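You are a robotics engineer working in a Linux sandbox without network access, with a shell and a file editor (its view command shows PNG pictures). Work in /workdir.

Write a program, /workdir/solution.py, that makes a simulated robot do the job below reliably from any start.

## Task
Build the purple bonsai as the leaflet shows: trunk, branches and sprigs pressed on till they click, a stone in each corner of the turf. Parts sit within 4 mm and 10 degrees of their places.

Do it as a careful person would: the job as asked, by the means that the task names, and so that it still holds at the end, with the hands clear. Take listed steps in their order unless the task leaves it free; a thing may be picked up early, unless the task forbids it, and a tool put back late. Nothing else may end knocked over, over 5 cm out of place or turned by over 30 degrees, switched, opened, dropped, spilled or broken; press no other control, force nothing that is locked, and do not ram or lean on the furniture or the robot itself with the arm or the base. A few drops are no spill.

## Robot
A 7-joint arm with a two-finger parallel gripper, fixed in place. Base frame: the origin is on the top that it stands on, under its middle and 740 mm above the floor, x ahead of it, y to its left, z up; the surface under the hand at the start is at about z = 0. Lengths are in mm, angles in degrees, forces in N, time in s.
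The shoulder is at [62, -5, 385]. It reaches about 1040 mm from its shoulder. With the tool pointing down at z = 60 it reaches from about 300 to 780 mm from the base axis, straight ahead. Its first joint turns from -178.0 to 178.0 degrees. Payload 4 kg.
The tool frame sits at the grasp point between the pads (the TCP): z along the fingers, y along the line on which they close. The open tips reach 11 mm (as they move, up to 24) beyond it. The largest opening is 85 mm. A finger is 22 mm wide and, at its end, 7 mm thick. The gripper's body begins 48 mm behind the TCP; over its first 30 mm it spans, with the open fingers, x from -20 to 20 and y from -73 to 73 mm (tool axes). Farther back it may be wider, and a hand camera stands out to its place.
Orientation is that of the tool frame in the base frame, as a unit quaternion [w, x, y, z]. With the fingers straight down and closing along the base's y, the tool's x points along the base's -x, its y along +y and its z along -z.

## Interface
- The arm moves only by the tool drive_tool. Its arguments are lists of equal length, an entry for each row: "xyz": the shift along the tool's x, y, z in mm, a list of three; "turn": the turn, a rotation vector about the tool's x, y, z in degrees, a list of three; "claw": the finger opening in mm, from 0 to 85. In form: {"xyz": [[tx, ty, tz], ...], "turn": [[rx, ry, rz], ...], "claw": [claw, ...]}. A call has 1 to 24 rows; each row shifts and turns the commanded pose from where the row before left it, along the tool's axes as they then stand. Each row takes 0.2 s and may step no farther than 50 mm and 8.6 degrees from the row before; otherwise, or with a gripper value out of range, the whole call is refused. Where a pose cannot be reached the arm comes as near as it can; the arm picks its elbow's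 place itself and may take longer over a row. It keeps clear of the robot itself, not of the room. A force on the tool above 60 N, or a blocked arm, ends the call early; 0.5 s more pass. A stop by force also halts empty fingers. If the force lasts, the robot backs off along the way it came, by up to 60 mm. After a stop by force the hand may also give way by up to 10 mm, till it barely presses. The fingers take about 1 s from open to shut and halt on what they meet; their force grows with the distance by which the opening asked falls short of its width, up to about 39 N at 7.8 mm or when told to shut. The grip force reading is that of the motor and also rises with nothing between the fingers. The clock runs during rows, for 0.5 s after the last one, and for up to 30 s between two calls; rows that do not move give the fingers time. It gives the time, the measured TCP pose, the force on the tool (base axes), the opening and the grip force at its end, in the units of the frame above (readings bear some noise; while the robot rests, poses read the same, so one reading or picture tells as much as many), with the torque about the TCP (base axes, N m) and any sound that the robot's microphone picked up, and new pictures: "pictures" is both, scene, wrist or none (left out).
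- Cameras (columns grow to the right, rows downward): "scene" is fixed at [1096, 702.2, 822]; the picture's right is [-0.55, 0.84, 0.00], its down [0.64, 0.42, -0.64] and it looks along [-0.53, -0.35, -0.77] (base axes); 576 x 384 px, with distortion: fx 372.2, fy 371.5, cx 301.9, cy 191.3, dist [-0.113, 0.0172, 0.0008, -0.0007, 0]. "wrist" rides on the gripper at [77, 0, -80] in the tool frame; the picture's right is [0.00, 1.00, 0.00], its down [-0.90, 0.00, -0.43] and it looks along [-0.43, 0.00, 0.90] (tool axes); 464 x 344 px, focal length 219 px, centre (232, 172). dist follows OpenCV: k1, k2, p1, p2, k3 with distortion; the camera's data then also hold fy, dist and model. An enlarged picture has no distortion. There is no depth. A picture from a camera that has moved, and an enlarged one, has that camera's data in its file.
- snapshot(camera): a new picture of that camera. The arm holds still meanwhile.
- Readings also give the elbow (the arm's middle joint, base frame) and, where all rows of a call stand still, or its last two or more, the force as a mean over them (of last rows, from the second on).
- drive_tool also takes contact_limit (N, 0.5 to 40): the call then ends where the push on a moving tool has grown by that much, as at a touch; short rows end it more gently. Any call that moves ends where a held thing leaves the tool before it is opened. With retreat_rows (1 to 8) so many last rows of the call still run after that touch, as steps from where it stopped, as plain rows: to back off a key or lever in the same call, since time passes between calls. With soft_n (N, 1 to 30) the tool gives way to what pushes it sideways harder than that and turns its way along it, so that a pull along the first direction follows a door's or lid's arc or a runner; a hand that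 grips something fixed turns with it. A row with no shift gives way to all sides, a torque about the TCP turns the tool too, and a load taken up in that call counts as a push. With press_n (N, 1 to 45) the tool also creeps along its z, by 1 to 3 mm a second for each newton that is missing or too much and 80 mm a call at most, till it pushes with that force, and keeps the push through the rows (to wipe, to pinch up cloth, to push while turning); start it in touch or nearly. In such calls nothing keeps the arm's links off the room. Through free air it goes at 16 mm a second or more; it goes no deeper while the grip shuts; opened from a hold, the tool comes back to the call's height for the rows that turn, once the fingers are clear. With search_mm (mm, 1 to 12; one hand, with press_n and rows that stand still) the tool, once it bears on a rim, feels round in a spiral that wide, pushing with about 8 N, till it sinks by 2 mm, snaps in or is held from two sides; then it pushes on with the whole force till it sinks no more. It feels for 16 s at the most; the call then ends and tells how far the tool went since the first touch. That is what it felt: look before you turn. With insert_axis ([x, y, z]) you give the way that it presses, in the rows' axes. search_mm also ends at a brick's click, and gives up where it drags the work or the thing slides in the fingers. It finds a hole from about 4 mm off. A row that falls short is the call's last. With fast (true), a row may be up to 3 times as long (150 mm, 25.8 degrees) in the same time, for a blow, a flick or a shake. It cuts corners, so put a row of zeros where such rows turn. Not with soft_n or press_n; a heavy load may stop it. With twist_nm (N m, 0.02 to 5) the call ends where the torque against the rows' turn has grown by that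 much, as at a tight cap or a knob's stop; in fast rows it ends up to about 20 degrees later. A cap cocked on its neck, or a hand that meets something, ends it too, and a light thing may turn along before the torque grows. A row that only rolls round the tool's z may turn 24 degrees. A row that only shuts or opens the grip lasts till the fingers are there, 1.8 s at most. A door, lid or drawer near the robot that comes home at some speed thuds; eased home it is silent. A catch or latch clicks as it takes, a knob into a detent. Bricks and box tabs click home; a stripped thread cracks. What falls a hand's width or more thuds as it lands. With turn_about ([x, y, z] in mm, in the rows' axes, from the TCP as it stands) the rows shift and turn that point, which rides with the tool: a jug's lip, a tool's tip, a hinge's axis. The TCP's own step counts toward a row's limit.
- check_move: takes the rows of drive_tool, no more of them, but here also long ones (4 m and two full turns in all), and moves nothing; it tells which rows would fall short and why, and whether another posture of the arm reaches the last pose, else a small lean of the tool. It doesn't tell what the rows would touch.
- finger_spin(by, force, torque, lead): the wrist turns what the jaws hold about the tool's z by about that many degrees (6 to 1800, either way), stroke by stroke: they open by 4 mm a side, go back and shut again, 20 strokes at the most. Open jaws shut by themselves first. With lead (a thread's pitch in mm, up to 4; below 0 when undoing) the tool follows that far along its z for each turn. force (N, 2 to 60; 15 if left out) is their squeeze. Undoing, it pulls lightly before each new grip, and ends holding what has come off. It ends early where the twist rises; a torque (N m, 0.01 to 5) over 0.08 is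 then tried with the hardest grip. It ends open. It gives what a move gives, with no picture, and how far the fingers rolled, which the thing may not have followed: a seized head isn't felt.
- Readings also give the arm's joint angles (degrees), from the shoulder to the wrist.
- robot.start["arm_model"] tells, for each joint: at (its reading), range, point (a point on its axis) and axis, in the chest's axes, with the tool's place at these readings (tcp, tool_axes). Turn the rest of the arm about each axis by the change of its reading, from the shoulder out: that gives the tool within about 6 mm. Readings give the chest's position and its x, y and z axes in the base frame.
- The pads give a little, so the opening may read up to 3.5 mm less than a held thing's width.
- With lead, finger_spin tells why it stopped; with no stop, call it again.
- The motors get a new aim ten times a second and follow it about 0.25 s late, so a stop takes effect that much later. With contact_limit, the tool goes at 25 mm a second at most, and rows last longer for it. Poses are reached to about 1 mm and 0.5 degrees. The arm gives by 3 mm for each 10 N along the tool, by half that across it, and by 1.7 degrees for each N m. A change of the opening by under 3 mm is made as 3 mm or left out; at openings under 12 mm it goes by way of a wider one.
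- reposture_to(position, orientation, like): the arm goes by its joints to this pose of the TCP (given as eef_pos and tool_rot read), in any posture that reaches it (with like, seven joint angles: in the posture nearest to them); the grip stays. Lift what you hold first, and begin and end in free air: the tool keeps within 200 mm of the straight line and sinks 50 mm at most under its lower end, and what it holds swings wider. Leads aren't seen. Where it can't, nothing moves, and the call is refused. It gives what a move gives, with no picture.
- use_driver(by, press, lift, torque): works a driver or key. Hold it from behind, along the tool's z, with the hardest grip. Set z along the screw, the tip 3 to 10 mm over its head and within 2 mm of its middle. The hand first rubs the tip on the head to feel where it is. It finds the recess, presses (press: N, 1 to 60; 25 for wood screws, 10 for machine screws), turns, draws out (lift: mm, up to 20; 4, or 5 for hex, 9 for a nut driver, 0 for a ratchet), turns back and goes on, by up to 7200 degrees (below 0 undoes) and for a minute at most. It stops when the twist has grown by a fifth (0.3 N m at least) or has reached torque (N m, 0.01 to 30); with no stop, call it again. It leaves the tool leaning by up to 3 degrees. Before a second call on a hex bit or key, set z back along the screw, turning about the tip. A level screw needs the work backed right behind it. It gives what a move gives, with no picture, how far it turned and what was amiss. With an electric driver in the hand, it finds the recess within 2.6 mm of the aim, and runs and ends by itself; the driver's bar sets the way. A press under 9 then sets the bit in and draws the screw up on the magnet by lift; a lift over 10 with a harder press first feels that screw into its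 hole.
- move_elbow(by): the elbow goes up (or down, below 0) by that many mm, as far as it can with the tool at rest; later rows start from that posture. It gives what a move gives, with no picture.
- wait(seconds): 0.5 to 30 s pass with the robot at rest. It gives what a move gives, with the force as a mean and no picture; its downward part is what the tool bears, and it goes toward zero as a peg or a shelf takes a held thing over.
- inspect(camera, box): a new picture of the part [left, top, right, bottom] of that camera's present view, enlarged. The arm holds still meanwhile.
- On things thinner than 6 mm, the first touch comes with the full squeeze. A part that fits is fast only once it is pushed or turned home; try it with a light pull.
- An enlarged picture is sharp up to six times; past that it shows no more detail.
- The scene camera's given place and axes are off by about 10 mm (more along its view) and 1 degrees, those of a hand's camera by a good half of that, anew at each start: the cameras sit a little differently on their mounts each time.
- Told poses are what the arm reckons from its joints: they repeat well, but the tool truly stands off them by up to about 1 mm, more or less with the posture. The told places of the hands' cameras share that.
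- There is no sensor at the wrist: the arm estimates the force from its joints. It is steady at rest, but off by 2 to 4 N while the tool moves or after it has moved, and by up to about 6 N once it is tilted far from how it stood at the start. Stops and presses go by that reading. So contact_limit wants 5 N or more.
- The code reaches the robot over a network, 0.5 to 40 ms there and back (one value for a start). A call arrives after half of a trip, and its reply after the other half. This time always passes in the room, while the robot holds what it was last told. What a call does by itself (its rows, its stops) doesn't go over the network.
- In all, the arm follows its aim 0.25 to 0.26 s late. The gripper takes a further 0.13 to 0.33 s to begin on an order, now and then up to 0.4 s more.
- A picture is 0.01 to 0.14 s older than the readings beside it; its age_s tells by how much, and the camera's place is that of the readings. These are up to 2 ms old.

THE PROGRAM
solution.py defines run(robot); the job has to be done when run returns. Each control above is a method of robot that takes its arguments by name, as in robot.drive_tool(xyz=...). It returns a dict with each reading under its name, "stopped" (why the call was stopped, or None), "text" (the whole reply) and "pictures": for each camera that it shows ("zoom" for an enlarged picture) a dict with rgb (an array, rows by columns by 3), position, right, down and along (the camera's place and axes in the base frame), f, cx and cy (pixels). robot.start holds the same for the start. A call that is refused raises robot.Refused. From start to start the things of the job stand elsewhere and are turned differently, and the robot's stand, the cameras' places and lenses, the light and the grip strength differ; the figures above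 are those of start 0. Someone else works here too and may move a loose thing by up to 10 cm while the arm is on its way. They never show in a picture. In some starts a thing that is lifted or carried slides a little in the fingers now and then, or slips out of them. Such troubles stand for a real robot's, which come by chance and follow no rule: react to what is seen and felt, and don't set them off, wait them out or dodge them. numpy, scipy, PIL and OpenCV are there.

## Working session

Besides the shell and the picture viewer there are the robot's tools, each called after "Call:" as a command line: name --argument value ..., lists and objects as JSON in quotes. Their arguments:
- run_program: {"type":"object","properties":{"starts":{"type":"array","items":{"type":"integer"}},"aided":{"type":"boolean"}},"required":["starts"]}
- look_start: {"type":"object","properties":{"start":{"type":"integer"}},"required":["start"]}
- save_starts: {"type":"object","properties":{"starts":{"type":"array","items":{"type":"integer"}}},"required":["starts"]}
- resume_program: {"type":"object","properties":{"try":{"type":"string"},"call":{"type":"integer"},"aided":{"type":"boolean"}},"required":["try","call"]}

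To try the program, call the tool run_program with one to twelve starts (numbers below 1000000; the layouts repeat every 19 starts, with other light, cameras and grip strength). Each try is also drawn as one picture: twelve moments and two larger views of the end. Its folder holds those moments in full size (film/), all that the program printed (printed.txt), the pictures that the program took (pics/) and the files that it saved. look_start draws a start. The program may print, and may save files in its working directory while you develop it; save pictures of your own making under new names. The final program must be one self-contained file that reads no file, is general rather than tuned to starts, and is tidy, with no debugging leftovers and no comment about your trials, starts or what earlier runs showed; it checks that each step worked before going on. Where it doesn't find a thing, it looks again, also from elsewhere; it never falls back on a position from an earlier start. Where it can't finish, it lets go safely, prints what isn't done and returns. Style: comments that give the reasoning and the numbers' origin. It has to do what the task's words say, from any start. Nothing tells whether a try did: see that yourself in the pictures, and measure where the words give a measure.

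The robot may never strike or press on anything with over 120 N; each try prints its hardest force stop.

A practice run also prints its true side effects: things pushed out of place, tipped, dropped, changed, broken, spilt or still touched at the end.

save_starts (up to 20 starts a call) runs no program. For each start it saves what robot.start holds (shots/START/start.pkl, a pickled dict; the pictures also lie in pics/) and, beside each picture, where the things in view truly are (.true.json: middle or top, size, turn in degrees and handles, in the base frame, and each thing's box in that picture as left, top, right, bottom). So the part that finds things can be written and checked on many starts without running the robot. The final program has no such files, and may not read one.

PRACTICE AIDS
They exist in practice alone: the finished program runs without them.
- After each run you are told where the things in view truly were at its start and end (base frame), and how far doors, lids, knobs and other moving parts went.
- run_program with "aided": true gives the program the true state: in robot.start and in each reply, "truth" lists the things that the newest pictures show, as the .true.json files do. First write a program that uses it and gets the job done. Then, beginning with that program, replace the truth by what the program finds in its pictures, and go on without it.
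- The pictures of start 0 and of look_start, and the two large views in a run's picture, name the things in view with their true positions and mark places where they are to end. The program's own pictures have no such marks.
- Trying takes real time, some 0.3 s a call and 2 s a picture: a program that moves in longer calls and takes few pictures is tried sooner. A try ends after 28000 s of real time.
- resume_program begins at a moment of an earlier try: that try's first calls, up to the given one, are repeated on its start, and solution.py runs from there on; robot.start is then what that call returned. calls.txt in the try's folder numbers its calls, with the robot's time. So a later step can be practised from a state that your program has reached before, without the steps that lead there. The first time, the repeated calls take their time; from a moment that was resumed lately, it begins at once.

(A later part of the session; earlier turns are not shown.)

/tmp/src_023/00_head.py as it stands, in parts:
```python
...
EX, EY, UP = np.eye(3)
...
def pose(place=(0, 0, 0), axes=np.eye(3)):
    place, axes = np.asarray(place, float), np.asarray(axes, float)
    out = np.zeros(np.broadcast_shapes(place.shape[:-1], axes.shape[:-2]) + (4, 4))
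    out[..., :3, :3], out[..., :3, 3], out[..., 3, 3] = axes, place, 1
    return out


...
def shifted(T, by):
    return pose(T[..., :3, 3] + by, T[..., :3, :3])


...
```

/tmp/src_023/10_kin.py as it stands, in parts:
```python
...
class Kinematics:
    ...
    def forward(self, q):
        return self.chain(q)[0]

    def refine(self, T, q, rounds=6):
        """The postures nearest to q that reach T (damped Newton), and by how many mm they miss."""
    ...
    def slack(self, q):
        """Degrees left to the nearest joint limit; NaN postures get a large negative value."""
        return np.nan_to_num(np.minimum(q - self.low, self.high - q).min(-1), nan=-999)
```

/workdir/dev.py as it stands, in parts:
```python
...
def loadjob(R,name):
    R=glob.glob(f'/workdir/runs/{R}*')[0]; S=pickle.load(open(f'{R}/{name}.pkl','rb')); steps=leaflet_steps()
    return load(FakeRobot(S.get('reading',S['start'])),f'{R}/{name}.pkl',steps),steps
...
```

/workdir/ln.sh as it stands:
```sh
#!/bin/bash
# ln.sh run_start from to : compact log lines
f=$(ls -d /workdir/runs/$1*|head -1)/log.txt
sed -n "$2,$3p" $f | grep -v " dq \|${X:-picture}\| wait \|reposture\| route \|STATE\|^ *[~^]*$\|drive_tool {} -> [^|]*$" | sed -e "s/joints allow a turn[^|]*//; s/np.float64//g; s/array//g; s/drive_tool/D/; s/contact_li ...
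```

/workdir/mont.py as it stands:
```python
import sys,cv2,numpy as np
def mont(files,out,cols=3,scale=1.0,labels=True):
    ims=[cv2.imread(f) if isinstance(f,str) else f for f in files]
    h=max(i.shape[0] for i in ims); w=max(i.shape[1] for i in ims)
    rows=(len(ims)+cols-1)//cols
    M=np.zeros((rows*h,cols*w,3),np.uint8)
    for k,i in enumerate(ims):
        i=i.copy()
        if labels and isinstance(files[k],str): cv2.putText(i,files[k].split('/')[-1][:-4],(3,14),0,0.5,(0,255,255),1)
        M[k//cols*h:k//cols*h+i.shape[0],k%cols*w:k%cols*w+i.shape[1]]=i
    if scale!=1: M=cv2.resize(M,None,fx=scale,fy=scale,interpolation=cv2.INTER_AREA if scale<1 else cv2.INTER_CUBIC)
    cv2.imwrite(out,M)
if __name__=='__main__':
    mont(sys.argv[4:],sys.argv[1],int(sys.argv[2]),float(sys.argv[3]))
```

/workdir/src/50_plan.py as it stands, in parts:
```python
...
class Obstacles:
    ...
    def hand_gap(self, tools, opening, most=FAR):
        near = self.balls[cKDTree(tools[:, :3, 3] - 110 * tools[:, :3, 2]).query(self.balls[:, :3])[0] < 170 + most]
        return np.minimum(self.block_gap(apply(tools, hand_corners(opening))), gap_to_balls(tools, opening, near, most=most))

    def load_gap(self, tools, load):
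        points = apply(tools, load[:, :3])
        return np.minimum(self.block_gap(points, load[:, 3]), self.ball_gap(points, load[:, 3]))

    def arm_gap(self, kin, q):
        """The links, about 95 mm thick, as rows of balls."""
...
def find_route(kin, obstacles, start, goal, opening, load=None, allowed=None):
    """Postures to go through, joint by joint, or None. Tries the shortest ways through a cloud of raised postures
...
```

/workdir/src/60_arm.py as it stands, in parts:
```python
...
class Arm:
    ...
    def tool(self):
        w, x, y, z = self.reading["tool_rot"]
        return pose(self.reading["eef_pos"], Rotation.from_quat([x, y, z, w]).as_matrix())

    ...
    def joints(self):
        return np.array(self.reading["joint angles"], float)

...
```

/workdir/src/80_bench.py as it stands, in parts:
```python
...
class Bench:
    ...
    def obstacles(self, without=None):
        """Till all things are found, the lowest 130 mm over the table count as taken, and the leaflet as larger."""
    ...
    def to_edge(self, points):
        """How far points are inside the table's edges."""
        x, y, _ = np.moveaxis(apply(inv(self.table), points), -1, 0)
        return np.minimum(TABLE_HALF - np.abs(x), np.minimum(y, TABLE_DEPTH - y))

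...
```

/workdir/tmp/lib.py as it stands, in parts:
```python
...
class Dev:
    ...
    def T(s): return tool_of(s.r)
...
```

```bash
cd /workdir && cat src/50_plan.py src/00_head.py src/05_dev.py
```

```text
# ---------------------------------------------------------------- keeping clear and planning

class Trouble(Exception):
    """A step did not work as planned."""


def faces(corners):
    """The planes (outward normal, offset) of a convex block."""
    return np.unique(ConvexHull(corners).equations.round(4), axis=0).astype(np.float32)


# The robot's own stand, measured in pictures: the plate, the foot under it, the pole and the arm's column.
STAND_BLOCKS = [faces(block((-97, 123), (-135, 220), (50, 104))), faces(drum(0, 0, -10, 60, 115, count=8)),
                faces(drum(-55, 175, 100, 1500, 45, count=8))]
STAND_BALLS = loop_balls([(-89, -127, 96), (115, -127, 96), (115, 212, 96), (-89, 212, 96)], 8, 16)
COLUMN = faces(drum(60, 0, 100, 440, 62, count=8))


class Obstacles:
    """What the robot has to keep clear of: convex blocks and balls. Gaps are told up to FAR."""

    FAR = 40.0

    def __init__(self, blocks, balls):
        self.blocks, self.balls = blocks, balls
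        self.tree = cKDTree(self.balls[:, :3])

    def block_gap(self, points, radii=0.0, blocks=None):
        """The least gap of each group of balls (groups x balls x 3) to the blocks."""
        points = points.astype(np.float32)
        gaps = np.full(len(points), self.FAR)
        middle = points.mean(1)
        size = norm(points - middle[:, None]).max(1) + np.max(radii)
        for planes in blocks or self.blocks + [COLUMN]:
            near = (middle @ planes[:, :3].T + planes[:, 3]).max(1) < size + self.FAR
            outside = np.full(points[near].shape[:2], -np.inf, np.float32)
            for plane in planes:
                np.maximum(outside, points[near] @ plane[:3] + plane[3], outside)
            gaps[near] = np.minimum(gaps[near], (outside - radii).min(1))
        return gaps

    def ball_gap(self, points, radii):
        distance, nearest = self.tree.query(points, 3, distance_upper_bound=self.FAR + np.max(radii) + 10)
        return np.minimum(((distance - np.r_[self.balls[:, 3], 0][nearest]).min(-1) - radii).min(1), self.FAR)

    def hand_gap(self, tools, opening, most=FAR):
        near = self.balls[cKDTree(tools[:, :3, 3] - 110 * tools[:, :3, 2]).query(self.balls[:, :3])[0] < 170 + most]
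        return np.minimum(self.block_gap(apply(tools, hand_corners(opening))), gap_to_balls(tools, opening, near, most=most))

    def load_gap(self, tools, load):
        points = apply(tools, load[:, :3])
        return np.minimum(self.block_gap(points, load[:, 3]), self.ball_gap(points, load[:, 3]))

    def arm_gap(self, kin, q):
        """The links, about 95 mm thick, as rows of balls."""
        tools, points, _ = kin.chain(q)
        shoulder, elbow, wrist, flange = points[:, 1], points[:, 3], points[:, 5], tools[:, :3, 3] - 255 * tools[:, :3, 2]
        upper = shoulder[:, None] + np.linspace(0.4, 1, 5)[:, None] * (elbow - shoulder)[:, None]
        fore = np.concatenate([elbow[:, None] + np.linspace(0.15, 1, 6)[:, None] * (wrist - elbow)[:, None], flange[:, None]], 1)
        return np.minimum.reduce([self.block_gap(upper, 55, self.blocks), self.block_gap(fore, 52), self.ball_gap(fore, 52)])


JOINT_WEIGHT = np.array([1.0, 1.0, 0.6, 0.8, 0.5, 0.6, 0.25])  # about how far each joint swings the hand
SWIVELS = (0, -25, 25, -55, 55)


def short_of(value, wish):
    """0 where a value is as good as wished, rising to 1 as it falls to nothing."""
    return np.clip(1 - value / wish, 0, None)


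def best_postures(kin, obstacles, stations, near):
    """For tool poses that follow each other on short straight ways (stations x ways x 4 x 4): the cost of each way
    (inf where the arm cannot go it) and the best posture at its first station."""
    q = np.stack([kin.postures(station, SWIVELS) for station in stations])
    slack = kin.slack(q).min(0)
    fine = (slack > 3) & (np.abs(q - q[0]).max((0, 3)) < 50)
    cost = np.full(fine.shape, np.inf)
    if fine.any():
        ways = q[:, fine]
        gap_left = np.min([obstacles.arm_gap(kin, postures) for postures in ways[:2]], 0)
        # A straight wrist or elbow makes small moves of the tool into large ones of the joints.
        bent = short_of(np.abs(ways[..., 5]).min(0), 25) + short_of(ways[..., 3].min(0), 25)
        cost[fine] = np.where(gap_left > 4, 2 * short_of(slack[fine], 15) + 2 * short_of(gap_left, 30) + 2 * bent
                              + np.abs(ways[0] - near) @ JOINT_WEIGHT / 300, np.inf)
    cost += np.tile(np.abs(SWIVELS), 2) / 120
    best = cost.argmin(1)
    rows = np.arange(len(best))
    return cost[rows, best], q[0, rows, best]


BACK_OFF, LIFT = 70.0, 40.0  # the open hand comes and goes along its fingers; the full hand goes up and down


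def rate_grips(kin, obstacles, tools, widths, spare, near, least=1.2, way=UP):
    """The cost of taking or leaving a thing with the hand at each of these poses, and the postures there."""
    clear = np.full(len(tools), 8.0)
    for width in np.unique(widths):
        for back, up, opening in ([(0, 0, width), (0, 0, width + spare)] + [(b, 0, width + spare) for b in (20, 45, BACK_OFF)]
                                  + [(0, u, width) for u in (15, LIFT)]):
            rows = np.nonzero((widths == width) & (clear > least))[0]
            moved = shifted(tools[rows] @ pose([0, 0, -back]), up * way)
            over_table = apply(moved, hand_corners(opening))[..., 2].min(1, initial=99) > least
            clear[rows[~over_table]] = least
            if over_table.any():
                rows = rows[over_table]
                clear[rows] = np.minimum(clear[rows], obstacles.hand_gap(moved[over_table], opening, 8) - 0.04 * (back + up))
    cost, q = np.full(len(tools), np.inf), np.zeros((len(tools), 7))
    rows = clear > least
    if rows.any():
        at = tools[rows]
        cost[rows], q[rows] = best_postures(kin, obstacles, [at, at @ pose([0, 0, -BACK_OFF]), shifted(at, LIFT * way)], near)
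    return cost + 4 * short_of(clear, 7) ** 2, q


def loose_grips(kin, obstacles, part, count=1500):
    """Random pinches on a part's holds, among those that the arm can reach and that keep the hand off the table.
    Near the end of its reach few will do, and only fingers that point away from the shoulder."""
    way = part.middle - kin.shoulder
    far = np.clip((norm(way) - 800) / 200, 0, 1)
    random, kind, many = np.random.default_rng(part.failures), part.kind, int((20 + 50 * far) * count)
    holds = kind.holds[random.integers(len(kind.holds), size=many)]
    widths = 2 * holds[:, 3]
    fingers = heading(azimuth_of(way) + random.uniform(-1, 1, many) * (180 - 135 * far), -np.degrees(np.arcsin(random.uniform(0.15, 1, many))))
    axes = frame_zy(fingers, np.cross(UP, fingers) + 1e-6) @ axis_turns(UP, random.normal(0, 25, many) + random.choice((0, 180), many))
    upright = fingers[:, 2] < -0.9
    axes[upright] = axes[upright] @ axis_turns(UP, random.uniform(0, 360, upright.sum()))
    depth = random.uniform(3.5, 10, many)  # of the pad past the hold's middle
    tools = pose(apply(part.pose, holds[:, :3]), axes) @ pose(np.column_stack([random.uniform(-5, 5, many), 0 * depth, depth - tip_depth(widths)]))
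    rows = np.nonzero((kin.slack(kin.postures(tools, (0, -40, 40))) > 3).any(1))[0][:4 * count]
    for width in np.unique(widths):
        some = rows[widths[rows] == width]
        rows = np.setdiff1d(rows, some[obstacles.block_gap(apply(tools[some], hand_corners(width + kind.spare))) < 1])
    rows = rows[:count]
    weight_arm = norm(holds[rows, :3] - kind.middle) / 60  # far from its middle a part hangs askew
    return kind.pinches(inv(part.pose) @ tools[rows], widths[rows], 1.5 + weight_arm + short_of(depth[rows], 7))


def find_route(kin, obstacles, start, goal, opening, load=None, allowed=None):
    """Postures to go through, joint by joint, or None. Tries the shortest ways through a cloud of raised postures
    and checks only those. `allowed` says where the tool may be."""

    def gaps(q):
        tools = kin.forward(q)
        found = np.minimum(obstacles.hand_gap(tools, opening, 25), obstacles.arm_gap(kin, q))
        found = found if load is None else np.minimum(found, obstacles.load_gap(tools, load))
        return (found if allowed is None else np.where(allowed(tools[:, :3, 3]), found, -1)), tools[:, :3, 3]

    end_gaps, ends = gaps(np.array([start, goal]))

    def free(q):
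        """20 mm to spare, except near an end that is itself closer than that to something."""
        found, places = gaps(q)
        return found > np.minimum(20, (end_gaps - 1.5 + 0.12 * norm(places[:, None] - ends)).min(1))

    def way_is_free(a, b):
        steps = int(np.abs(b - a) @ JOINT_WEIGHT / 1.8) + 3
        return free(np.linspace(a, b, steps)).all()

    if way_is_free(start, goal):
        return [goal]
    random = np.random.default_rng(0)
    for count, scatter in ((50, 10), (200, 30)):
        share = np.r_[np.zeros(count // 4), np.ones(count // 4), random.random(count // 2)]
        cloud = start + share[:, None] * (goal - start)
        cloud += random.normal(0, scatter, cloud.shape) * (0.15 + 4 * share * (1 - share))[:, None]
        tools = kin.forward(cloud) @ pose(np.outer(random.uniform(0, 80, len(cloud)), -UP))
        cloud = kin.refine(shifted(tools, np.outer(random.uniform(0, 10 * scatter + 130, len(cloud)), UP)), cloud, 4)[0]
        nodes = np.vstack([start, goal, cloud[free(cloud) & (kin.slack(cloud) > 4)]])
        length = norm((nodes[:, None] - nodes) * JOINT_WEIGHT) + 12
        length[0, 1] = length[1, 0] = 0  # no link
        known = set()
        for _ in range(3 * count):
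            before = dijkstra(length, indices=1, return_predecessors=True)[1]
            if before[0] < 0:
                break
            route = [0]
            while route[-1] != 1:
                route.append(before[route[-1]])
            for a, b in zip(route, route[1:]):
                if (a, b) not in known and not way_is_free(nodes[a], nodes[b]):
                    length[a, b] = length[b, a] = 0
                    break
                known.add((a, b))
            else:
                return list(nodes[route[1:]])
    return None


from copy import copy
from functools import cached_property, lru_cache

import cv2
import numpy as np
from scipy import ndimage
from scipy.optimize import least_squares
from scipy.sparse.csgraph import dijkstra
from scipy.spatial import ConvexHull, cKDTree
from scipy.spatial.transform import Rotation

# ---------------------------------------------------------------- geometry
# Poses are 4 x 4 matrices, lengths mm, angles degrees unless said otherwise.

EX, EY, UP = np.eye(3)


def unit(v):
    v = np.asarray(v, float)
    return v / np.maximum(np.linalg.norm(v, axis=-1, keepdims=True), 1e-12)


def norm(v):
    return np.linalg.norm(v, axis=-1)


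def rot(vector):
    """Rotation matrix of a rotation vector in degrees."""
    return Rotation.from_rotvec(np.radians(vector)).as_matrix()


def rotvec(matrix):
    return np.degrees(Rotation.from_matrix(matrix).as_rotvec())


def pose(place=(0, 0, 0), axes=np.eye(3)):
    place, axes = np.asarray(place, float), np.asarray(axes, float)
    out = np.zeros(np.broadcast_shapes(place.shape[:-1], axes.shape[:-2]) + (4, 4))
    out[..., :3, :3], out[..., :3, 3], out[..., 3, 3] = axes, place, 1
    return out


def inv(T):
    back = np.swapaxes(T[..., :3, :3], -1, -2)
    return pose(-(back @ T[..., :3, 3:])[..., 0], back)


def apply(T, points):
    """Points (n x 3, or one) carried by a pose or by a stack of poses."""
    points = np.asarray(points, float)
    if points.ndim == 1:
        return T[..., :3, :3] @ points + T[..., :3, 3]
    return points @ np.swapaxes(T[..., :3, :3], -1, -2) + T[..., None, :3, 3]


def shifted(T, by):
    return pose(T[..., :3, 3] + by, T[..., :3, :3])


def nudged(T, six, about=None):
    """T shifted by six[:3] and turned by six[3:] (base axes) about a point, by default its origin."""
    about = T[:3, 3] if about is None else about
    turn = rot(six[3:6])
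    return pose(turn @ (T[:3, 3] - about) + about + six[:3], turn @ T[:3, :3])


def frame_zy(z, y):
    """Axes with this z, and y as near to the given one as can be."""
    z = unit(z)
    x = unit(np.cross(y, z))
    return np.stack([x, np.cross(z, x), np.broadcast_to(z, x.shape)], -1)


def heading(azimuth, elevation=0.0):
    a, e = np.broadcast_arrays(np.radians(azimuth), np.radians(elevation))
    return np.stack([np.cos(a) * np.cos(e), np.sin(a) * np.cos(e), np.sin(e)], -1)


def azimuth_of(v):
    return np.degrees(np.arctan2(v[..., 1], v[..., 0]))


def wrap(angle):
    return (angle + 180.0) % 360.0 - 180.0


def angle_between(a, b):
    return np.degrees(np.arccos(np.clip(np.sum(unit(a) * unit(b), -1), -1, 1)))


def gap(A, B):
    """Distance and angle between two poses."""
    return norm(A[:3, 3] - B[:3, 3]), norm(rotvec(A[:3, :3].T @ B[:3, :3]))


def between(A, B, share):
    turn = rotvec(A[:3, :3].T @ B[:3, :3])
    return pose(A[:3, 3] + share * (B[:3, 3] - A[:3, 3]), A[:3, :3] @ rot(share * turn))


import pickle, time, sys, traceback  # DEV
np.set_printoptions(precision=1, suppress=True, linewidth=200)  # DEV
DEV = dict(file=None, views=[], tag="", robot=None, t0=time.time())  # DEV
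def log(*a):  # DEV
    if DEV["robot"] is None: return  # DEV
    if DEV["file"] is None: DEV["file"] = open("log.txt", "w")  # DEV
    print("%4d" % (time.time() - DEV["t0"]), *a, file=DEV["file"], flush=True)  # DEV
def brief(r):  # DEV
    known = ("t:", "eef_pos", "tool_rot", "ft_force", "mean force", "moment", "grip", "joint angles", "elbow", "chest")  # DEV
    extra = " | ".join(l for l in r["text"].splitlines() if not l.startswith(known))  # DEV
    return "t%.0f %s F%s w%.1f %s" % (r["t"], r["eef_pos"], r["ft_force"], r["grip_width"], extra[:330])  # DEV
def keep(view, picture, arm):  # DEV
    view.number = len(DEV["views"]) + 1  # DEV
    DEV["views"].append(dict({k: v for k, v in picture.items() if k != "rgb"}, tool=None if view.fixed else view.tool, pose=view.pose, opening=arm.opening, q=arm.joints, arm_tool=arm.tool, tag=DEV["tag"], sum=int(picture["rgb"].sum())))  # DEV
    log("picture", view.number, DEV["tag"], "f%d" % picture["f"])  # DEV
def save(name, thing):  # DEV
    pickle.dump(thing, open(name + ".pkl", "wb"))  # DEV
def note_truth(part, tool=np.eye(4)):  # DEV
    things = DEV.get("truth") or []  # DEV
    things = things["things"] if isinstance(things, dict) else things  # DEV
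    T = tool @ part.pose  # DEV
    centre = {"sprig": (0, 0, 30), "stone": (0, 0, 10), "trunk": (1, 17, 89), "long branch": (48, -1, 37), "short branch": (39.5, 0, 36), "forked branch": (34, 0, 37)}[part.kind.name]  # DEV
    mine = apply(T, centre)  # DEV
    near = [t for t in things if part.kind.name in t["name"]]  # DEV
    if near: t = min(near, key=lambda t: norm(t["centre"] - mine)); log("   truth", t["centre"], t["yaw"], t["tilt"], "err", mine - t["centre"], "az %.0f tilt %.0f" % (azimuth_of(T[:3, 0]), angle_between(T[:3, 2], UP)))  # DEV
```

```bash
cd /workdir && ls runs | tail -8; ./ln.sh 030_start0 400 470; echo ......; ./ln.sh 030_start0 2480 2560
```

```text
026_start0
027_start0
028_start0
029_start0
030_start0
030_start1
030_start2
030_start5
 286 stock [('stone', 563, 132, 10, 0)] 15
 286 located match 0.92 119
 286 truth [563.0, 132.0, 10.0] 49.0 0 err [0. 0.4 0. ] az 48 tilt 0
 286 pick 4 seat 30 both 4 best 5.8
 291 grip 5 cost 5.8 width 27.0 z in part [ 0.5 0. -0.9] at [-12. -0. 30.8] z [ 0.3 0.4 -0.9]
 292 sharpened 0.2 0.3 match 0.92 250
 292 truth [563.0, 132.0, 10.0] 49.0 0 err [-0. 0.5 0. ] az 49 tilt 0
 294 D {'cl': 7} -> t329 [555.2, 123.4, 30.2] F[-1.0, 0.1, 0.3] w36.4 
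 299 D {'cl': 25} -> t334 [555.3, 123.7, 70.6] F[-1.3, -0.1, -1.8] w26.2 
 300 in hand tries 1 score 0.85
 300 in hand [-0.5 0.1 0. ] [-0.9 -0.5 -0.6] match 0.86 80
 300 truth [563.0, 132.0, 50.0] 48.0 0 err [-0. 1.2 0.1] az 49 tilt 1
 301 watch [-0.2 -0. -0. ] 0.0 match 0.67 130
 301 bring [ 5.7 7.7 9.7 10.5] 0
 305 TROUBLE no way to carry the stone there
 310 D {'cl': 15} -> t341 [555.5, 124.0, 95.6] F[-1.0, 0.7, -1.2] w26.2 
 310 bring [41.5 41.6 41.6 41.9] 36
 311 REFUSED hop [ -4.7 48.4 -8.1 117. -108.3 17. -24.7] [ -4. 46.5 -15.8 115.6 -94. -4.1 -66.4]
 315 REFUSED hop [ -3.9 46.4 -15.4 115.6 -96.2 -3.8 -64. ] [ -3.3 44.5 -23.4 114.2 -79.8 -25.2 -108.1]
 325 D {'cl': 6} -> t354 [618.3, 90.2, 30.5] F[-0.8, -0.4, 3.3] w26.2 | stopped in row 15
 327 laid down at [-0.3 -0.7 0.3] [630.8 90.9 0. ] [0. 0. 1.] tilt 0
......
1983 ===== sprig 3 on the short branch
1984 ranks [60]
2000 stock [('sprig', 340, 187, 20, 95)] 1
2000 located match 0.93 29
2000 truth [343.0, 189.0, 21.0] 171.0 90 err [-1.5 1.3 -1. ] az 169 tilt 94
2000 pick 0 seat 336 both 0 best inf
2001 detour 8.0 16 157
2010 grip 0 cost 8.0 width 45.0 z in part [-0.8 -0.5 -0.3] at [13.8 11.8 45.9] z [ 0.6 -0.5 -0.6]
2011 sharpened 1.6 2.3 match 0.83 64
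2011 truth [343.0, 189.0, 21.0] 171.0 90 err [-1.8 -0.2 0. ] az 169 tilt 92
2014 D {'cl': 7} -> t1978 [333.6, 206.6, 34.8] F[0.0, -0.2, 4.5] w58.8 
2019 D {'cl': 25} -> t1983 [333.0, 206.7, 74.4] F[0.3, -1.1, 3.0] w31.5 
2021 in hand tries 29 score 0.45
2021 in hand [-8.7 -6.2 14.5] [17.1 45.8 24.8] match 1.00 8
2021 truth [346.0, 187.0, 60.0] 166.0 90 err [ -4.3 1.6 -11.3] az 172 tilt 81
2021 bring [ 4.9 5.9 6.1 28.8] 16
2055 TROUBLE no way to carry the sprig there
2091 D {'cl': 15} -> t2016 [333.6, 206.5, 98.7] F[0.5, -1.8, 3.9] w31.5 
2091 bring [42.2 43.1 43.3 44.2] 235
2125 TROUBLE no way to carry the sprig there
2157 bring [42.2 43.1 43.3 44.2] 235
```

```bash
cd /workdir && cat dev.py | head -90; ls runs/030_start0 | head -60; grep -n " route " runs/030_start0/log.txt | grep None | head -30
```

```text
# offline helpers
import sys,os,glob,pickle,json,time
src=''.join(open(f).read() for f in sorted(glob.glob('/workdir/src/*.py')))
exec(compile(src,'src','exec'),globals())
from mont import mont
np.set_printoptions(precision=2,suppress=True,linewidth=170)
def logview(p,mount=None,bias=0):
    if p['cam']=='scene': return View(p,Body(Shape([]),np.eye(4)))
    tool=shifted(told_camera(p)@inv(NOMINAL_MOUNT),-np.asarray(bias))
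    return View(p,hand_body(p['grip']),tool,NOMINAL_MOUNT if mount is None else mount)
def draw(view,bodies,k=1,gamma=0.7,fitted=True):
    keep=view.pose,view.tool
    if fitted and hasattr(view,'fitted'):
        if not view.fixed: view.tool=view.fitted@inv(view.pose)@view.tool
        view.pose=view.fitted
    im=(255*(view.rgb[...,::-1]/255)**gamma).astype(np.uint8)
    im=cv2.resize(im,None,fx=k,fy=k,interpolation=cv2.INTER_CUBIC)
    o=outline(view,bodies,3)
    if o is not None:
        for u in view.project(o['point'])[0]:
            u=(u+.5)*k-.5; im[int(round(u[1])),int(round(u[0]))]=(255,255,0)
            if k>1: im[int(round(u[1])),int(round(u[0]))-1]=(255,255,0)
    view.pose,view.tool=keep
    return im
def six(M,N=None): 
    N=NOMINAL_MOUNT if N is None else N
    return np.r_[M[:3,3]-N[:3,3],rotvec(M[:3,:3]@N[:3,:3].T)]
def baviews(R,tags):
    ba=pickle.load(open('/workdir/tmp/ba.pkl','rb'))[R]
    L=[p for p in pickle.load(open(f'/workdir/runs/{R}/log.pkl','rb')) if p['cam']=='wrist']
    V=[]
    for p,C in zip(L,ba['cams']):
        if p['tag'] in tags: V.append(View(p,hand_body(p['grip']),C@inv(ba['mount']),ba['mount']))
    return V
def shapefit(make,theta,sigma,sets,reaches,extra=None,hand=hand_body,view_play=ARM_PLAY,verbose=True):
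    """sets: list of (body,views[,others]); joint GN over theta, body poses, view jitter + dilation"""
    theta=np.array(theta,float); t0=theta.copy(); nt=len(theta); sigma=np.broadcast_to(sigma,theta.shape)
    allv=[v for s in sets for v in s[1]]; cam0={id(v):(v.pose,v.tool) for v in allv}; jit={id(v):np.zeros(7) for v in allv}
    for reach in reaches:
        shape=make(theta); alts=[make(theta+0.05*np.eye(nt)[k]) for k in range(nt)]
        N=nt+6*len(sets)+7*len(allv); H=np.zeros((N,N)); g=np.zeros(N)
        H[range(nt),range(nt)]=sigma**-2.; g[:nt]=(t0-theta)/sigma**2
        if extra:
            e0=extra(theta); E=np.array([(extra(theta+0.05*np.eye(nt)[k])-e0)/0.05 for k in range(nt)]).T; H[:nt,:nt]+=E.T@E; g[:nt]-=E.T@e0
        c=nt+6*len(sets); errs=[]
        for si,s in enumerate(sets):
            b=s[0]; b.shape=shape; sl=slice(nt+6*si,nt+6*si+6); H[sl,sl]+=np.diag(b.play**-2.)
            for v in s[1]:
                pl=np.r_[view_play,0.4]; H[c:c+7,c:c+7]+=np.diag(pl**-2.); g[c:c+7]-=jit[id(v)]/pl**2
                o=measure_outline(v,[b]+(list(s[2]) if len(s)>2 else []),reach)
                if o is not None:
                    o={k:x[o['body']==0] for k,x in o.items()}; T=b.placed(v); eye=apply(inv(T),v.pose[:3,3]); n=len(o['offset'])
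                    def pts(sh):
                        P=[p[1] for p in sh.pieces(eye)]; st=np.cumsum([0]+[len(p) for p in P])[o['piece']]; P=np.vstack(P)
                        return P[st+o['corners'][:,0]]*(1-o['share'][:,None])+P[st+o['corners'][:,1]]*o['share'][:,None]
                    if n:
                        p0=pts(shape); pull=o['pull']@T[:3,:3]; J=np.zeros((n,N))
                        for k in range(nt): J[:,k]=np.sum((pts(alts[k])-p0)*pull,1)/0.05
                        J[:,sl]=twist_rows(o,slice(None),T[:3,3],v.tool[:3,:3] if b.held else np.eye(3))
                        if not b.held: J[:,c:c+6]=-twist_rows(o,slice(None),v.pose[:3,3])
                        J[:,c+6]=1; e=o['offset']-jit[id(v)][6]; wd=np.maximum(.3*reach*o['scale'],.5); w=o['clear']/(1+(e/wd)**2)**2/np.maximum(wd,1)**2
                        H+=J.T@(J*w[:,None]); g+=J.T@(w*e); errs+=list((e/o['scale'])[o['clear']>.5])
                c+=7
        d=np.linalg.solve(H,g); theta+=d[:nt]; c=nt+6*len(sets)
        for si,s in enumerate(sets):
            s[0].pose=nudged(s[0].pose,d[nt+6*si:nt+6*si+6])
            for v in s[1]:
                jit[id(v)]+=d[c:c+7]; c+=7; C,Tl=cam0[id(v)]; v.pose=nudged(C,jit[id(v)])
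                if Tl is not None: v.tool=v.pose@inv(C)@Tl
    if verbose: print('median err mm',np.median(np.abs(errs)),len(errs),'dil',np.mean([j[6] for j in jit.values()]),'jit',np.std([j[:6] for j in jit.values()],0))
    for s in sets: s[0].shape=make(theta)
    return theta,np.sqrt(np.diag(np.linalg.inv(H)))[:nt]
def rect(v,T,xr,yr,res,grid=10,gamma=1):
    X,Y=np.meshgrid(np.arange(*xr,res),np.arange(yr[1],yr[0],-res)); P=np.stack([X,Y,0*X],-1)@T[:3,:3].T+T[:3,3]
    im=(255*(sample(v.rgb,v.project(P)[0],0)[...,::-1]/255)**gamma).astype(np.uint8).copy()
    if grid:
        for x in np.arange(np.ceil(xr[0]/grid)*grid,xr[1],grid): u=int((x-xr[0])/res); im[::2,u]=(255,255,0); cv2.putText(im,'%d'%x,(u,10),0,.33,(0,0,255))
        for y in np.arange(np.floor(yr[1]/grid)*grid,yr[0],-grid): u=int((yr[1]-y)/res); im[u,::2]=(255,255,0); cv2.putText(im,'%d'%y,(0,u),0,.33,(0,0,255))
    return im
def tri(views,pix):
    A=np.zeros((3,3)); b=np.zeros(3)
    for v,u in zip(views,pix):
        r=v.rays(np.array(u,float)); P=np.eye(3)-np.outer(r,r); A+=P; b+=P@v.pose[:3,3]
    X=np.linalg.solve(A,b); return X,[round(float(norm(v.project(X)[0]-u)),1) for v,u in zip(views,pix)]
def lines(im,view,pts,col=(0,255,255),closed=True,k=1):
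    uv,z=view.project(np.array(pts,float))
    if (z>5).all(): cv2.polylines(im,[np.round(((uv+.5)*k-.5)*16).astype(np.int32)],closed,col,1,cv2.LINE_AA,4)

class FakeRobot:
    def __init__(s,start): s.start=start
bench.pkl
calls.txt
done0.pkl
done1.pkl
done10.pkl
done11.pkl
done12.pkl
done13.pkl
done14.pkl
done15.pkl
done16.pkl
done2.pkl
done3.pkl
done4.pkl
done5.pkl
done6.pkl
done7.pkl
done8.pkl
done9.pkl
film
film.png
held0.pkl
held1.pkl
held10.pkl
held11.pkl
held12.pkl
held13.pkl
held14.pkl
held15.pkl
held16.pkl
held2.pkl
held3.pkl
held4.pkl
held5.pkl
held6.pkl
held7.pkl
held8.pkl
held9.pkl
lineup110.pkl
lineup123.pkl
lineup134.pkl
lineup137.pkl
lineup145.pkl
lineup148.pkl
lineup153.pkl
lineup164.pkl
lineup172.pkl
lineup180.pkl
lineup183.pkl
lineup191.pkl
lineup203.pkl
lineup211.pkl
lineup219.pkl
lineup23.pkl
lineup33.pkl
lineup43.pkl
lineup58.pkl
lineup69.pkl
lineup80.pkl
lineup96.pkl
443: 302 route None miss 0.0 [ 20.  58.   0.  75. -11.  75. -15.]
444: 302 route None miss 0.0 [ 20.  58.   0.  75. -11.  75. -15.]
445: 303 route None miss 0.0 [ 20.  57.   0.  75. -11.  75. -15.]
446: 304 route None miss 0.0 [ 20.  57.   0.  75. -11.  75. -15.]
447: 304 route None miss 0.0 [ 20.  57.   0.  75. -11.  75. -15.]
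448: 305 route None miss 0.0 [ 20.  57.   0.  75. -11.  76. -15.]
2540:2026 route None miss 0.0 [ 64.  75.  -0.  84. 141. -83.   0.]
2541:2032 route None miss 0.0 [ 70.  76.  -0.  79. 137. -85.  -4.]
2542:2037 route None miss 0.0 [ 67.  84. -24.  60.  -6.  99. 164.]
2543:2043 route None miss 0.0 [ 60.  72.   0. 108. 112. -67.  14.]
2544:2049 route None miss 0.0 [ 69.  75.  23. 111. 107. -87.  25.]
2545:2055 route None miss 0.0 [ 64.  75.  -0.  84. 141. -83.   0.]
2550:2097 route None miss 0.0 [ 64.  75.  -0.  84. 141. -83.   0.]
2551:2102 route None miss 0.0 [ 60.  72.   0. 108. 112. -67.  14.]
2552:2108 route None miss 0.0 [ 70.  76.  -0.  79. 137. -85.  -4.]
2553:2113 route None miss 0.0 [ 67.  84. -24.  60.  -6.  99. 164.]
2554:2119 route None miss 0.0 [ 69.  75.  23. 111. 107. -87.  25.]
2555:2125 route None miss 0.0 [ 60.  59.   1. 120. 114. -51.  15.]
2560:2163 route None miss 0.0 [ 64.  75.  -0.  84. 141. -83.   0.]
2561:2169 route None miss 0.0 [ 60.  72.   0. 108. 112. -67.  14.]
2562:2175 route None miss 0.0 [ 70.  76.  -0.  79. 137. -85.  -4.]
2563:2181 route None miss 0.0 [ 67.  84. -24.  60.  -6.  99. 164.]
2564:2188 route None miss 0.0 [ 69.  75.  23. 111. 107. -87.  25.]
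2565:2194 route None miss 0.0 [ 60.  59.   1. 120. 114. -51.  15.]
```

```bash
cd /workdir && sed -n 90,140p dev.py; ls runs/030_start0/trouble*; cat > tmp/r1.py <<'E'
from dev import *
import sys
job,steps=loadjob('030_start0',sys.argv[1])
arm=job.arm; ob=job.obstacles()
print('tool',arm.tool[:3,3],arm.joints,arm.opening,'held',job.held and job.held.pose[:3,3], job.held.width)
q=arm.joints[None]; T=job.kin.forward(q)
print('hand',ob.hand_gap(T,round(arm.opening),25),'arm',ob.arm_gap(job.kin,q),'load',ob.load_gap(T,job.held.balls),'edge',job.to_edge(T[:,:3,3]))
goal=np.array(eval(sys.argv[2]),float)
qs=np.linspace(arm.joints,goal,25); T=job.kin.forward(qs)
for a in zip(qs,T[:,:3,3],ob.hand_gap(T,round(arm.opening),25),ob.arm_gap(job.kin,qs),ob.load_gap(T,job.held.balls),job.to_edge(T[:,:3,3])): print(a[1].round(),*['%.1f'%x for x in a[2:]])
E
cd tmp && cp ../dev.py /dev/null; cd .. ; python tmp/r1.py trouble0 "[20,58,0,75,-11,75,-15]"
```

```text
    def __init__(s,start): s.start=start
def start_arm(n): return Arm(FakeRobot(pickle.load(open(f'/workdir/shots/{n}/start.pkl','rb'))))
KIN=start_arm(0).kin
def truth(n):
    T={}
    for f in glob.glob(f'/workdir/shots/*/pics/*.true.json'):
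        if int(f.split('/')[3])%19==n%19:
            for t in json.load(open(f))['things']: T[(t['name'],tuple(t['centre']))]=t
    return list(T.values())
def runviews(R,mount=None,only=None):
    R=glob.glob(f'/workdir/runs/{R}*')[0] if not R.startswith('/') else R
    M=pickle.load(open(R+'/views.pkl','rb')); F=sorted([f for f in glob.glob(R+'/pics/*.png') if int(os.path.basename(f).split('_')[0])>0],key=lambda f:int(os.path.basename(f).split('_')[0])); V=[]
    for k,(m,f) in enumerate(zip(M,F)):
        if only is not None and k+1 not in only: V.append(None); continue
        p=dict(m,rgb=cv2.imread(f)[...,::-1])
        if m['tool'] is None: v=View(p,robot_body(KIN,m['q'],m['opening']),m['arm_tool']); v.pose=m['pose']
        else: v=View(p,hand_body(m['opening']),m['tool'],inv(m['tool'])@m['pose'] if mount is None else mount)
        v.tag=m['tag']; v.number=k+1; v.meta=m; V.append(v)
    return V
SURV={0:'010_start0',3:'010_start3',6:'010_start6',9:'009_start9',10:'010_start10',12:'010_start12',16:'010_start16',18:'010_start18'}
def survey(n,R=None):
    R='/workdir/runs/'+(R or SURV[n]); B=pickle.load(open(R+'/bench.pkl','rb'))
    return B,runviews(R,B['mount'])
def resumed(R):
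    """views of a (possibly resumed) run: the last len(views) pictures"""
    R=glob.glob(f'/workdir/runs/{R}*')[0]; M=pickle.load(open(R+'/views.pkl','rb'))
    F=sorted([f for f in glob.glob(R+'/pics/*.png') if int(os.path.basename(f).split('_')[0])>0],key=lambda f:int(os.path.basename(f).split('_')[0]))
    class L(dict):
        def __missing__(s,k):
            m=M[k-1]
            for f in F[max(k-1+len(F)-len(M)-3,0):]:
                rgb=cv2.imread(f)[...,::-1]
                if int(rgb.sum())==m['sum']: break
            else: raise KeyError(k)
            p=dict(m,rgb=rgb)
            if m['tool'] is None: v=View(p,robot_body(KIN,m['q'],m['opening']),m['arm_tool']); v.pose=m['pose']
            else: v=View(p,hand_body(m['opening']),m['tool'],inv(m['tool'])@m['pose'])
            v.tag=m['tag']; v.number=k; v.meta=m; v.file=f; s[k]=v; return v
    V=L(); V.tags=[m['tag'] for m in M]; return V
exec(open('/workdir/exp/state.py').read(),globals())
def loadjob(R,name):
    R=glob.glob(f'/workdir/runs/{R}*')[0]; S=pickle.load(open(f'{R}/{name}.pkl','rb')); steps=leaflet_steps()
    return load(FakeRobot(S.get('reading',S['start'])),f'{R}/{name}.pkl',steps),steps
def show(im,k=2):
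    m=(im==(255,255,0)).all(-1); im[cv2.dilate(m.astype(np.uint8),np.ones((k,k)))>0]=(255,255,0); return im
runs/030_start0/trouble0.pkl
runs/030_start0/trouble1.pkl
runs/030_start0/trouble2.pkl
runs/030_start0/trouble3.pkl
runs/030_start0/trouble4.pkl
runs/030_start0/trouble5.pkl
tool [555.2 123.8  70.3] [  -1.8   51.7   -4.   116.7 -114.9   20.8  -18.4] 26.2 held [ 4.39  0.49 32.26] 27.0
hand [18.] arm [40.] load [21.07] edge [331.72]
[556. 123.  71.] 18.0 40.0 21.1 331.7
[565. 143.  78.] -1.0 40.0 -1.1 348.2
[572. 163.  85.] -6.0 40.0 -11.1 328.2
[576. 183.  92.] -1.0 40.0 -11.7 308.6
[578. 202.  98.] -1.0 40.0 -6.4 289.6
[577. 220. 104.] 9.0 40.0 6.6 271.6
[573. 237. 110.] 18.0 40.0 11.2 254.8
[568. 252. 115.] 19.0 40.0 14.1 239.5
[561. 266. 119.] 21.0 40.0 19.7 225.9
[553. 278. 122.] 25.0 40.0 22.6 214.3
[544. 287. 125.] 24.0 40.0 23.1 204.7
[533. 295. 127.] 24.0 40.0 23.7 197.3
[523. 300. 127.] 24.0 40.0 24.6 192.2
[512. 303. 128.] 23.0 40.0 25.1 189.4
[501. 303. 127.] 23.0 40.0 24.6 189.0
[491. 302. 127.] 23.0 40.0 23.3 190.8
[481. 298. 125.] 24.0 40.0 21.8 194.8
[473. 292. 124.] 20.0 40.0 21.2 200.9
[466. 284. 123.] 16.0 40.0 21.4 208.9
[460. 274. 121.] 16.0 40.0 15.1 218.7
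[456. 263. 120.] 19.0 40.0 14.5 230.1
[454. 250. 120.] 20.0 40.0 16.4 242.7
[453. 237. 120.] 22.0 40.0 24.3 256.4
[455. 222. 122.] 25.0 40.0 27.5 270.9
[459. 207. 124.] 25.0 40.0 30.4 285.9
```

```bash
cd /workdir && cat > tmp/r2.py <<'E'
from dev import *
import sys
job,steps=loadjob('030_start0',sys.argv[1])
arm=job.arm; ob=job.obstacles(); kin=job.kin
goal=np.array(eval(sys.argv[2]),float); start=arm.joints; load_=job.held.balls; opening=round(arm.opening)
def gaps(q):
    tools=kin.forward(q)
    return np.array([ob.hand_gap(tools,opening,25),ob.arm_gap(kin,q),ob.load_gap(tools,load_),job.to_edge(tools[:,:3,3])]).T,tools[:,:3,3]
print(gaps(np.array([start,goal])))
t=time.time(); print(find_route(kin,ob,start,goal,opening,load_),time.time()-t)
random=np.random.default_rng(0)
count,scatter=50,10
share = np.r_[np.zeros(count // 4), np.ones(count // 4), random.random(count // 2)]
cloud = start + share[:, None] * (goal - start)
cloud += random.normal(0, scatter, cloud.shape) * (0.15 + 4 * share * (1 - share))[:, None]
tools = kin.forward(cloud) @ pose(np.outer(random.uniform(0, 80, len(cloud)), -UP))
cloud = kin.refine(shifted(tools, np.outer(random.uniform(0, 10 * scatter + 130, len(cloud)), UP)), cloud, 4)[0]
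g,p=gaps(cloud)
for k in range(24):
    a=start if k<12 else goal
    G,P=gaps(np.linspace(a,cloud[k],20))
    print(p[k].round(),g[k].round(),kin.slack(cloud[k]).round(),G[:6,:3].min(1).round(1),G[:,:3].min().round(1))
E
python tmp/r2.py trouble0 "[20,58,0,75,-11,75,-15]"
```

```text
(array([[ 18.  ,  40.  ,  21.07, 331.72],
       [ 25.  ,  40.  ,  30.37, 285.95]]), array([[555.84, 123.45,  70.86],
       [458.52, 206.92, 124.14]]))
None 0.7697701454162598
[589.  61. 171.] [ 25. -99.  40. 270.] 29.0 [18. 18. 18. 18. 19. 20.] -99.2
[589.  27. 203.] [ 23. -79.  40. 236.] 27.0 [18. 19. 21. 23. 25. 25.] -79.1
[598. -26. 293.] [ 25.  15.  40. 183.] 25.0 [18. 22. 25. 25. 25. 25.] 14.1
[505.  97.  89.] [ 17.  40.  40. 305.] 24.0 [18. 19. 19. 20. 21. 22.] 16.9
[586.  41. 180.] [ 25. -69.  40. 250.] 28.0 [18. 19. 20. 22. 24. 25.] -69.0
[599.  13. 196.] [  8. -52.  40. 222.] 29.0 [18.  20.  23.  25.  25.  24.9] -51.5
[593.  38. 265.] [ 25.  -3.  40. 247.] 25.0 [18. 19. 21. 25. 25. 25.] -3.2
[612.  45. 273.] [ 25.  -2.  40. 254.] 28.0 [18. 19. 20. 25. 25. 25.] -2.1
[608.  -7. 269.] [ 25. -13.  40. 202.] 27.0 [18. 21. 25. 25. 25. 25.] -13.2
[560. -12. 189.] [ -8. -69.  33. 196.] 24.0 [18.  22.  23.3 22.4 21.4 20.3] -68.6
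[598.  61. 191.] [  25. -110.   40.  270.] 30.0 [18. 17. 17. 17. 18. 18.] -110.3
[605.  19. 208.] [ 24. -87.  40. 228.] 29.0 [18. 19. 22. 24. 25. 25.] -86.8
[490. 208. 257.] [ 25.  40.  40. 284.] 22.0 [25. 25. 25. 25. 25. 25.] 25.0
[462. 200. 214.] [ 25.  40.  40. 293.] 26.0 [25. 25. 25. 25. 25. 25.] 25.0
[515. 202. 348.] [ 25.  40.  40. 290.] 11.0 [25. 25. 25. 25. 25. 25.] 25.0
[474. 184. 333.] [ 25.  40.  40. 309.] 10.0 [25. 25. 25. 25. 25. 25.] 25.0
[492. 206. 245.] [ 25.  40.  40. 286.] 27.0 [25. 25. 25. 25. 25. 25.] 25.0
[495. 241. 415.] [ 25.  40.  40. 252.] 0.0 [25. 25. 25. 25. 25. 25.] 25.0
[489. 222. 350.] [ 25.  40.  40. 271.] 11.0 [25. 25. 25. 25. 25. 25.] 25.0
[492. 198. 288.] [ 25.  40.  40. 294.] 25.0 [25. 25. 25. 25. 25. 25.] 25.0
[459. 206. 369.] [ 25.  40.  40. 287.] 5.0 [25. 25. 25. 25. 25. 25.] 25.0
[450. 218. 243.] [ 25.  40.  40. 275.] 27.0 [25. 25. 25. 25. 25. 25.] 25.0
[468. 215. 264.] [ 25.  40.  40. 278.] 24.0 [25. 25. 25. 25. 25. 25.] 25.0
[481. 212. 193.] [ 25.  40.  40. 281.] 33.0 [25. 25. 25. 25. 25. 25.] 25.0
```

```bash
cd /workdir && cat src/10_kin.py; python tmp/r2.py trouble4 "[64,75,0,84,141,-83,0]"; python tmp/r1.py trouble4 "[64,75,0,84,141,-83,0]"
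```

```text
# ---------------------------------------------------------------- kinematics

def axis_turns(axis, angles):
    """Rotation matrices about one axis for an array of angles."""
    cross = np.cross(np.eye(3), axis)
    a = np.radians(angles)[..., None, None]
    return np.eye(3) + np.sin(a) * cross + (1 - np.cos(a)) * (cross @ cross)


class Kinematics:
    """The arm of robot.start["arm_model"], brought back to its zero posture (straight up)."""

    def __init__(self, start):
        model = start["arm_model"]
        chest = pose(start["chest position"], np.array(start["chest axes"]).T)
        points = apply(chest, model["point"])
        axes = unit(np.array(model["axis"]) @ chest[:3, :3].T)
        tool = chest @ pose(model["tcp"], Rotation.from_matrix(np.array(model["tool_axes"]).T).as_matrix())
        for j, angle in enumerate(model["at"]):
            turn = rot(-angle * axes[j])
            undo = pose(points[j] - turn @ points[j], turn)
            points[j + 1:], axes[j + 1:] = apply(undo, points[j + 1:]), axes[j + 1:] @ turn.T
            tool = undo @ tool
        self.points, self.axes, self.tool = points, axes, tool
        self.low, self.high = np.array(model["range"], float).T
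        self.shoulder = np.array([points[0, 0], points[0, 1], points[1, 2]])
        self.upper, self.fore = points[3, 2] - points[1, 2], points[5, 2] - points[3, 2]
        self.hand = tool[2, 3] - points[5, 2]

    def chain(self, q):
        """Tool poses, joint points and joint axes for postures q (... x 7)."""
        q = np.asarray(q, float)
        R, p = np.eye(3), np.zeros(3)
        points, axes = [], []
        for j in range(7):
            points.append(np.broadcast_to(R @ self.points[j] + p, q.shape[:-1] + (3,)))
            axes.append(np.broadcast_to(R @ self.axes[j], q.shape[:-1] + (3,)))
            R = R @ axis_turns(self.axes[j], q[..., j])
            p = points[-1] - R @ self.points[j]
        return pose(p, R) @ self.tool, np.stack(points, -2), np.stack(axes, -2)

    def forward(self, q):
        return self.chain(q)[0]

    def refine(self, T, q, rounds=6):
        """The postures nearest to q that reach T (damped Newton), and by how many mm they miss."""
        q = np.array(q, float)
        for step in range(rounds + 1):
            now, points, axes = self.chain(q)
            turn = 0.5 * np.cross(now[..., :3, :3], T[..., :3, :3], axis=-2).sum(-1)
            error = np.concatenate([T[..., :3, 3] - now[..., :3, 3], 300 * turn], -1)  # 300 mm weigh as 1 rad
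            if step == rounds:
                return q, norm(error)
            J = np.concatenate([np.cross(axes, now[..., None, :3, 3] - points), 300 * axes], -1)
            Jt = np.swapaxes(J, -1, -2)
            move = (J @ np.linalg.solve(Jt @ J + 100 * np.eye(6), error[..., None]))[..., 0]
            q = np.clip(q + np.clip(np.degrees(move), -15, 15), self.low, self.high)

    def postures(self, T, swivels=(0, -25, 25, -50, 50)):
        """Closed-form postures (poses x swivels*2 x 7) of the arm without its 12 mm link offsets,
        for elbows swung so far from straight up and both wrist flips; NaN where out of reach."""
        reach = T[:, :3, 3] - self.hand * T[:, :3, 2] - self.shoulder
        d = norm(reach)
        bend = (d ** 2 - self.upper ** 2 - self.fore ** 2) / (2 * self.upper * self.fore)
        q4 = np.arccos(np.where(np.abs(bend) < 1, bend, np.nan))[:, None]
        lift = np.arctan2(self.fore * np.sin(q4), self.upper + self.fore * np.cos(q4))[..., None]
        line = unit(reach)[:, None]
        side = unit(np.cross(UP, line))
        s = np.radians(swivels)[None, :, None]
        hinge = np.cos(s) * side - np.sin(s) * np.cross(line, side)
        upper = np.cos(lift) * line + np.sin(lift) * np.cross(line, hinge)
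        elbow = np.stack([np.cross(hinge, upper), hinge, upper], -1)
        # Of the shoulder's two solutions, the one whose first joint faces the wrist.
        sign = np.where(np.sum(upper[..., :2] * line[..., :2], -1) < 0, -1.0, 1.0)
        q1, q2, q3 = self.euler(elbow, sign)
        wrist = np.swapaxes(elbow @ axis_turns(EY, np.degrees(q4)), -1, -2) @ (T[:, None, :3, :3] @ self.tool[:3, :3].T)
        out = []
        for flip in (1.0, -1.0):
            q5, q6, q7 = self.euler(wrist, flip)
            out.append(np.stack([q1, q2, -q3, np.broadcast_to(q4, q1.shape), -q5, q6, -q7], -1))
        return np.degrees(np.concatenate(out, 1))

    @staticmethod
    def euler(R, sign):
        """Angles of R = Rz Ry Rz, the middle one with the given sign."""
        return (np.arctan2(sign * R[..., 1, 2], sign * R[..., 0, 2]), sign * np.arccos(np.clip(R[..., 2, 2], -1, 1)),
                np.arctan2(sign * R[..., 2, 1], -sign * R[..., 2, 0]))

    def slack(self, q):
        """Degrees left to the nearest joint limit; NaN postures get a large negative value."""
        return np.nan_to_num(np.minimum(q - self.low, self.high - q).min(-1), nan=-999)


(array([[ 25.  ,  40.  ,  14.16, 287.57],
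       [ 25.  ,  40.  ,  38.47, 134.88]]), array([[332.84, 206.76,  74.44],
       [ 21.53, 363.09,  79.47]]))
[array([  79.62,   57.19,   -1.7 ,  122.54, -118.1 ,  -57.61,   18.95]), array([ 75.28,  46.42,  -0.33, 110.25,  -1.49, -73.22,  14.94]), array([ 64.,  75.,   0.,  84., 141., -83.,   0.])] 0.27231597900390625
[327. 225. 208.] [ 25.  40.  37. 269.] 23.0 [14.2 21.2 24.  22.  21.  22. ] 14.2
[315. 206. 246.] [ 25.  40.  40. 289.] 23.0 [14.2 23.4 22.  21.  22.  23. ] 14.2
[312. 225. 293.] [ 25.  40.  40. 269.] 25.0 [14.2 25.  22.  23.  25.  25. ] 14.2
[319. 193. 127.] [ 25.  40.  40. 301.] 22.0 [14.2 17.  19.9 22.7 25.  25. ] 14.2
[339. 216. 240.] [ 15.  40.  18. 279.] 22.0 [14.2 23.  21.  19.  19.  19. ] 14.0
[348. 218. 196.] [ 19.  40.  26. 276.] 24.0 [14.2 20.7 23.  19.  17.  17. ] 14.2
[254. 257. 248.] [ 25.  40.  40. 238.] 28.0 [14.2 22.6 25.  25.  25.  25. ] 14.2
[299. 232. 240.] [ 25.  40.  40. 263.] 23.0 [14.2 22.8 25.  24.  25.  25. ] 14.2
[289. 261. 247.] [ 25.  40.  40. 234.] 29.0 [14.2 22.5 25.  25.  25.  25. ] 14.2
[288. 201. 280.] [ 25.  40.  40. 294.] 25.0 [14.2 25.  24.  25.  25.  25. ] 14.2
[299. 241. 205.] [ 25.  40.  40. 254.] 26.0 [14.2 21.  25.  25.  25.  25. ] 14.2
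[320. 241. 210.] [ 25.  40.  39. 254.] 26.0 [14.2 21.2 24.  22.  23.  24. ] 14.2
[ 79. 390. 172.] [ 25.  40.  40. 107.] 22.0 [25. 25. 25. 25. 25. 25.] 25.0
[ 59. 360. 140.] [ 25.  40.  40. 137.] 25.0 [25. 25. 25. 25. 25. 25.] 25.0
[ 93. 398. 271.] [25. 40. 40. 99.] 14.0 [25. 25. 25. 25. 25. 25.] 25.0
[ 82. 370. 255.] [ 25.  40.  40. 127.] 17.0 [25. 25. 25. 25. 25. 25.] 25.0
[ 76. 389. 161.] [ 25.  40.  40. 108.] 24.0 [25. 25. 25. 25. 25. 25.] 25.0
[ 65. 404. 338.] [25. 40. 40. 94.] 11.0 [25. 25. 25. 25. 25. 25.] 25.0
[ 72. 401. 270.] [25. 40. 40. 96.] 16.0 [25. 25. 25. 25. 25. 25.] 25.0
[ 58. 389. 228.] [ 25.  40.  40. 109.] 24.0 [25. 25. 25. 25. 25. 25.] 25.0
[ 57. 369. 297.] [ 25.  40.  40. 128.] 14.0 [25. 25. 25. 25. 25. 25.] 25.0
[ 21. 375. 183.] [ 25.  40.  40. 123.] 29.0 [25. 25. 25. 25. 25. 25.] 25.0
[ 40. 373. 213.] [ 25.  40.  40. 124.] 23.0 [25. 25. 25. 25. 25. 25.] 25.0
[ 46. 377. 148.] [ 25.  40.  40. 121.] 25.0 [25. 25. 25. 25. 25. 25.] 25.0
tool [333.  206.7  74.3] [  75.7   61.4   -1.2  120.5 -111.4  -50.5   12.4] 31.5 held [-9.15 31.45 47.07] 42
hand [25.] arm [40.] load [14.16] edge [287.57]
[333. 207.  74.] 25.0 40.0 14.2 287.6
[364. 250.  74.] 11.0 40.0 10.1 243.7
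[389. 298.  75.] -3.0 40.0 -11.8 195.6
[407. 349.  78.] 8.0 40.0 5.6 144.4
[417. 402.  84.] 25.0 40.0 38.2 91.4
[420. 455.  90.] 25.0 40.0 40.0 38.3
[414. 507.  99.] 25.0 40.0 40.0 -13.6
[401. 556. 108.] 25.0 40.0 40.0 -62.7
[380. 601. 119.] 25.0 40.0 40.0 -107.6
[352. 641. 129.] 25.0 40.0 40.0 -146.9
[319. 674. 140.] 25.0 40.0 40.0 -179.4
[280. 699. 149.] 25.0 40.0 40.0 -204.2
[239. 716. 157.] 25.0 40.0 40.0 -220.4
[195. 724. 163.] 25.0 40.0 40.0 -227.8
[152. 723. 167.] 25.0 40.0 40.0 -226.1
[110. 712. 168.] 25.0 40.0 40.0 -215.4
[ 71. 694. 166.] 25.0 40.0 40.0 -196.2
[ 37. 667. 162.] 25.0 40.0 40.0 -169.1
[  9. 633. 154.] 25.0 40.0 40.0 -135.3
[-11. 594. 145.] 25.0 40.0 40.0 -95.8
[-23. 551. 133.] 25.0 40.0 40.0 -52.1
[-26. 504. 120.] 25.0 40.0 40.0 -5.5
[-20. 456. 106.] 25.0 40.0 40.0 42.2
[ -4. 409.  92.] 25.0 40.0 40.0 89.5
[ 22. 363.  79.] 25.0 40.0 38.5 134.9
```

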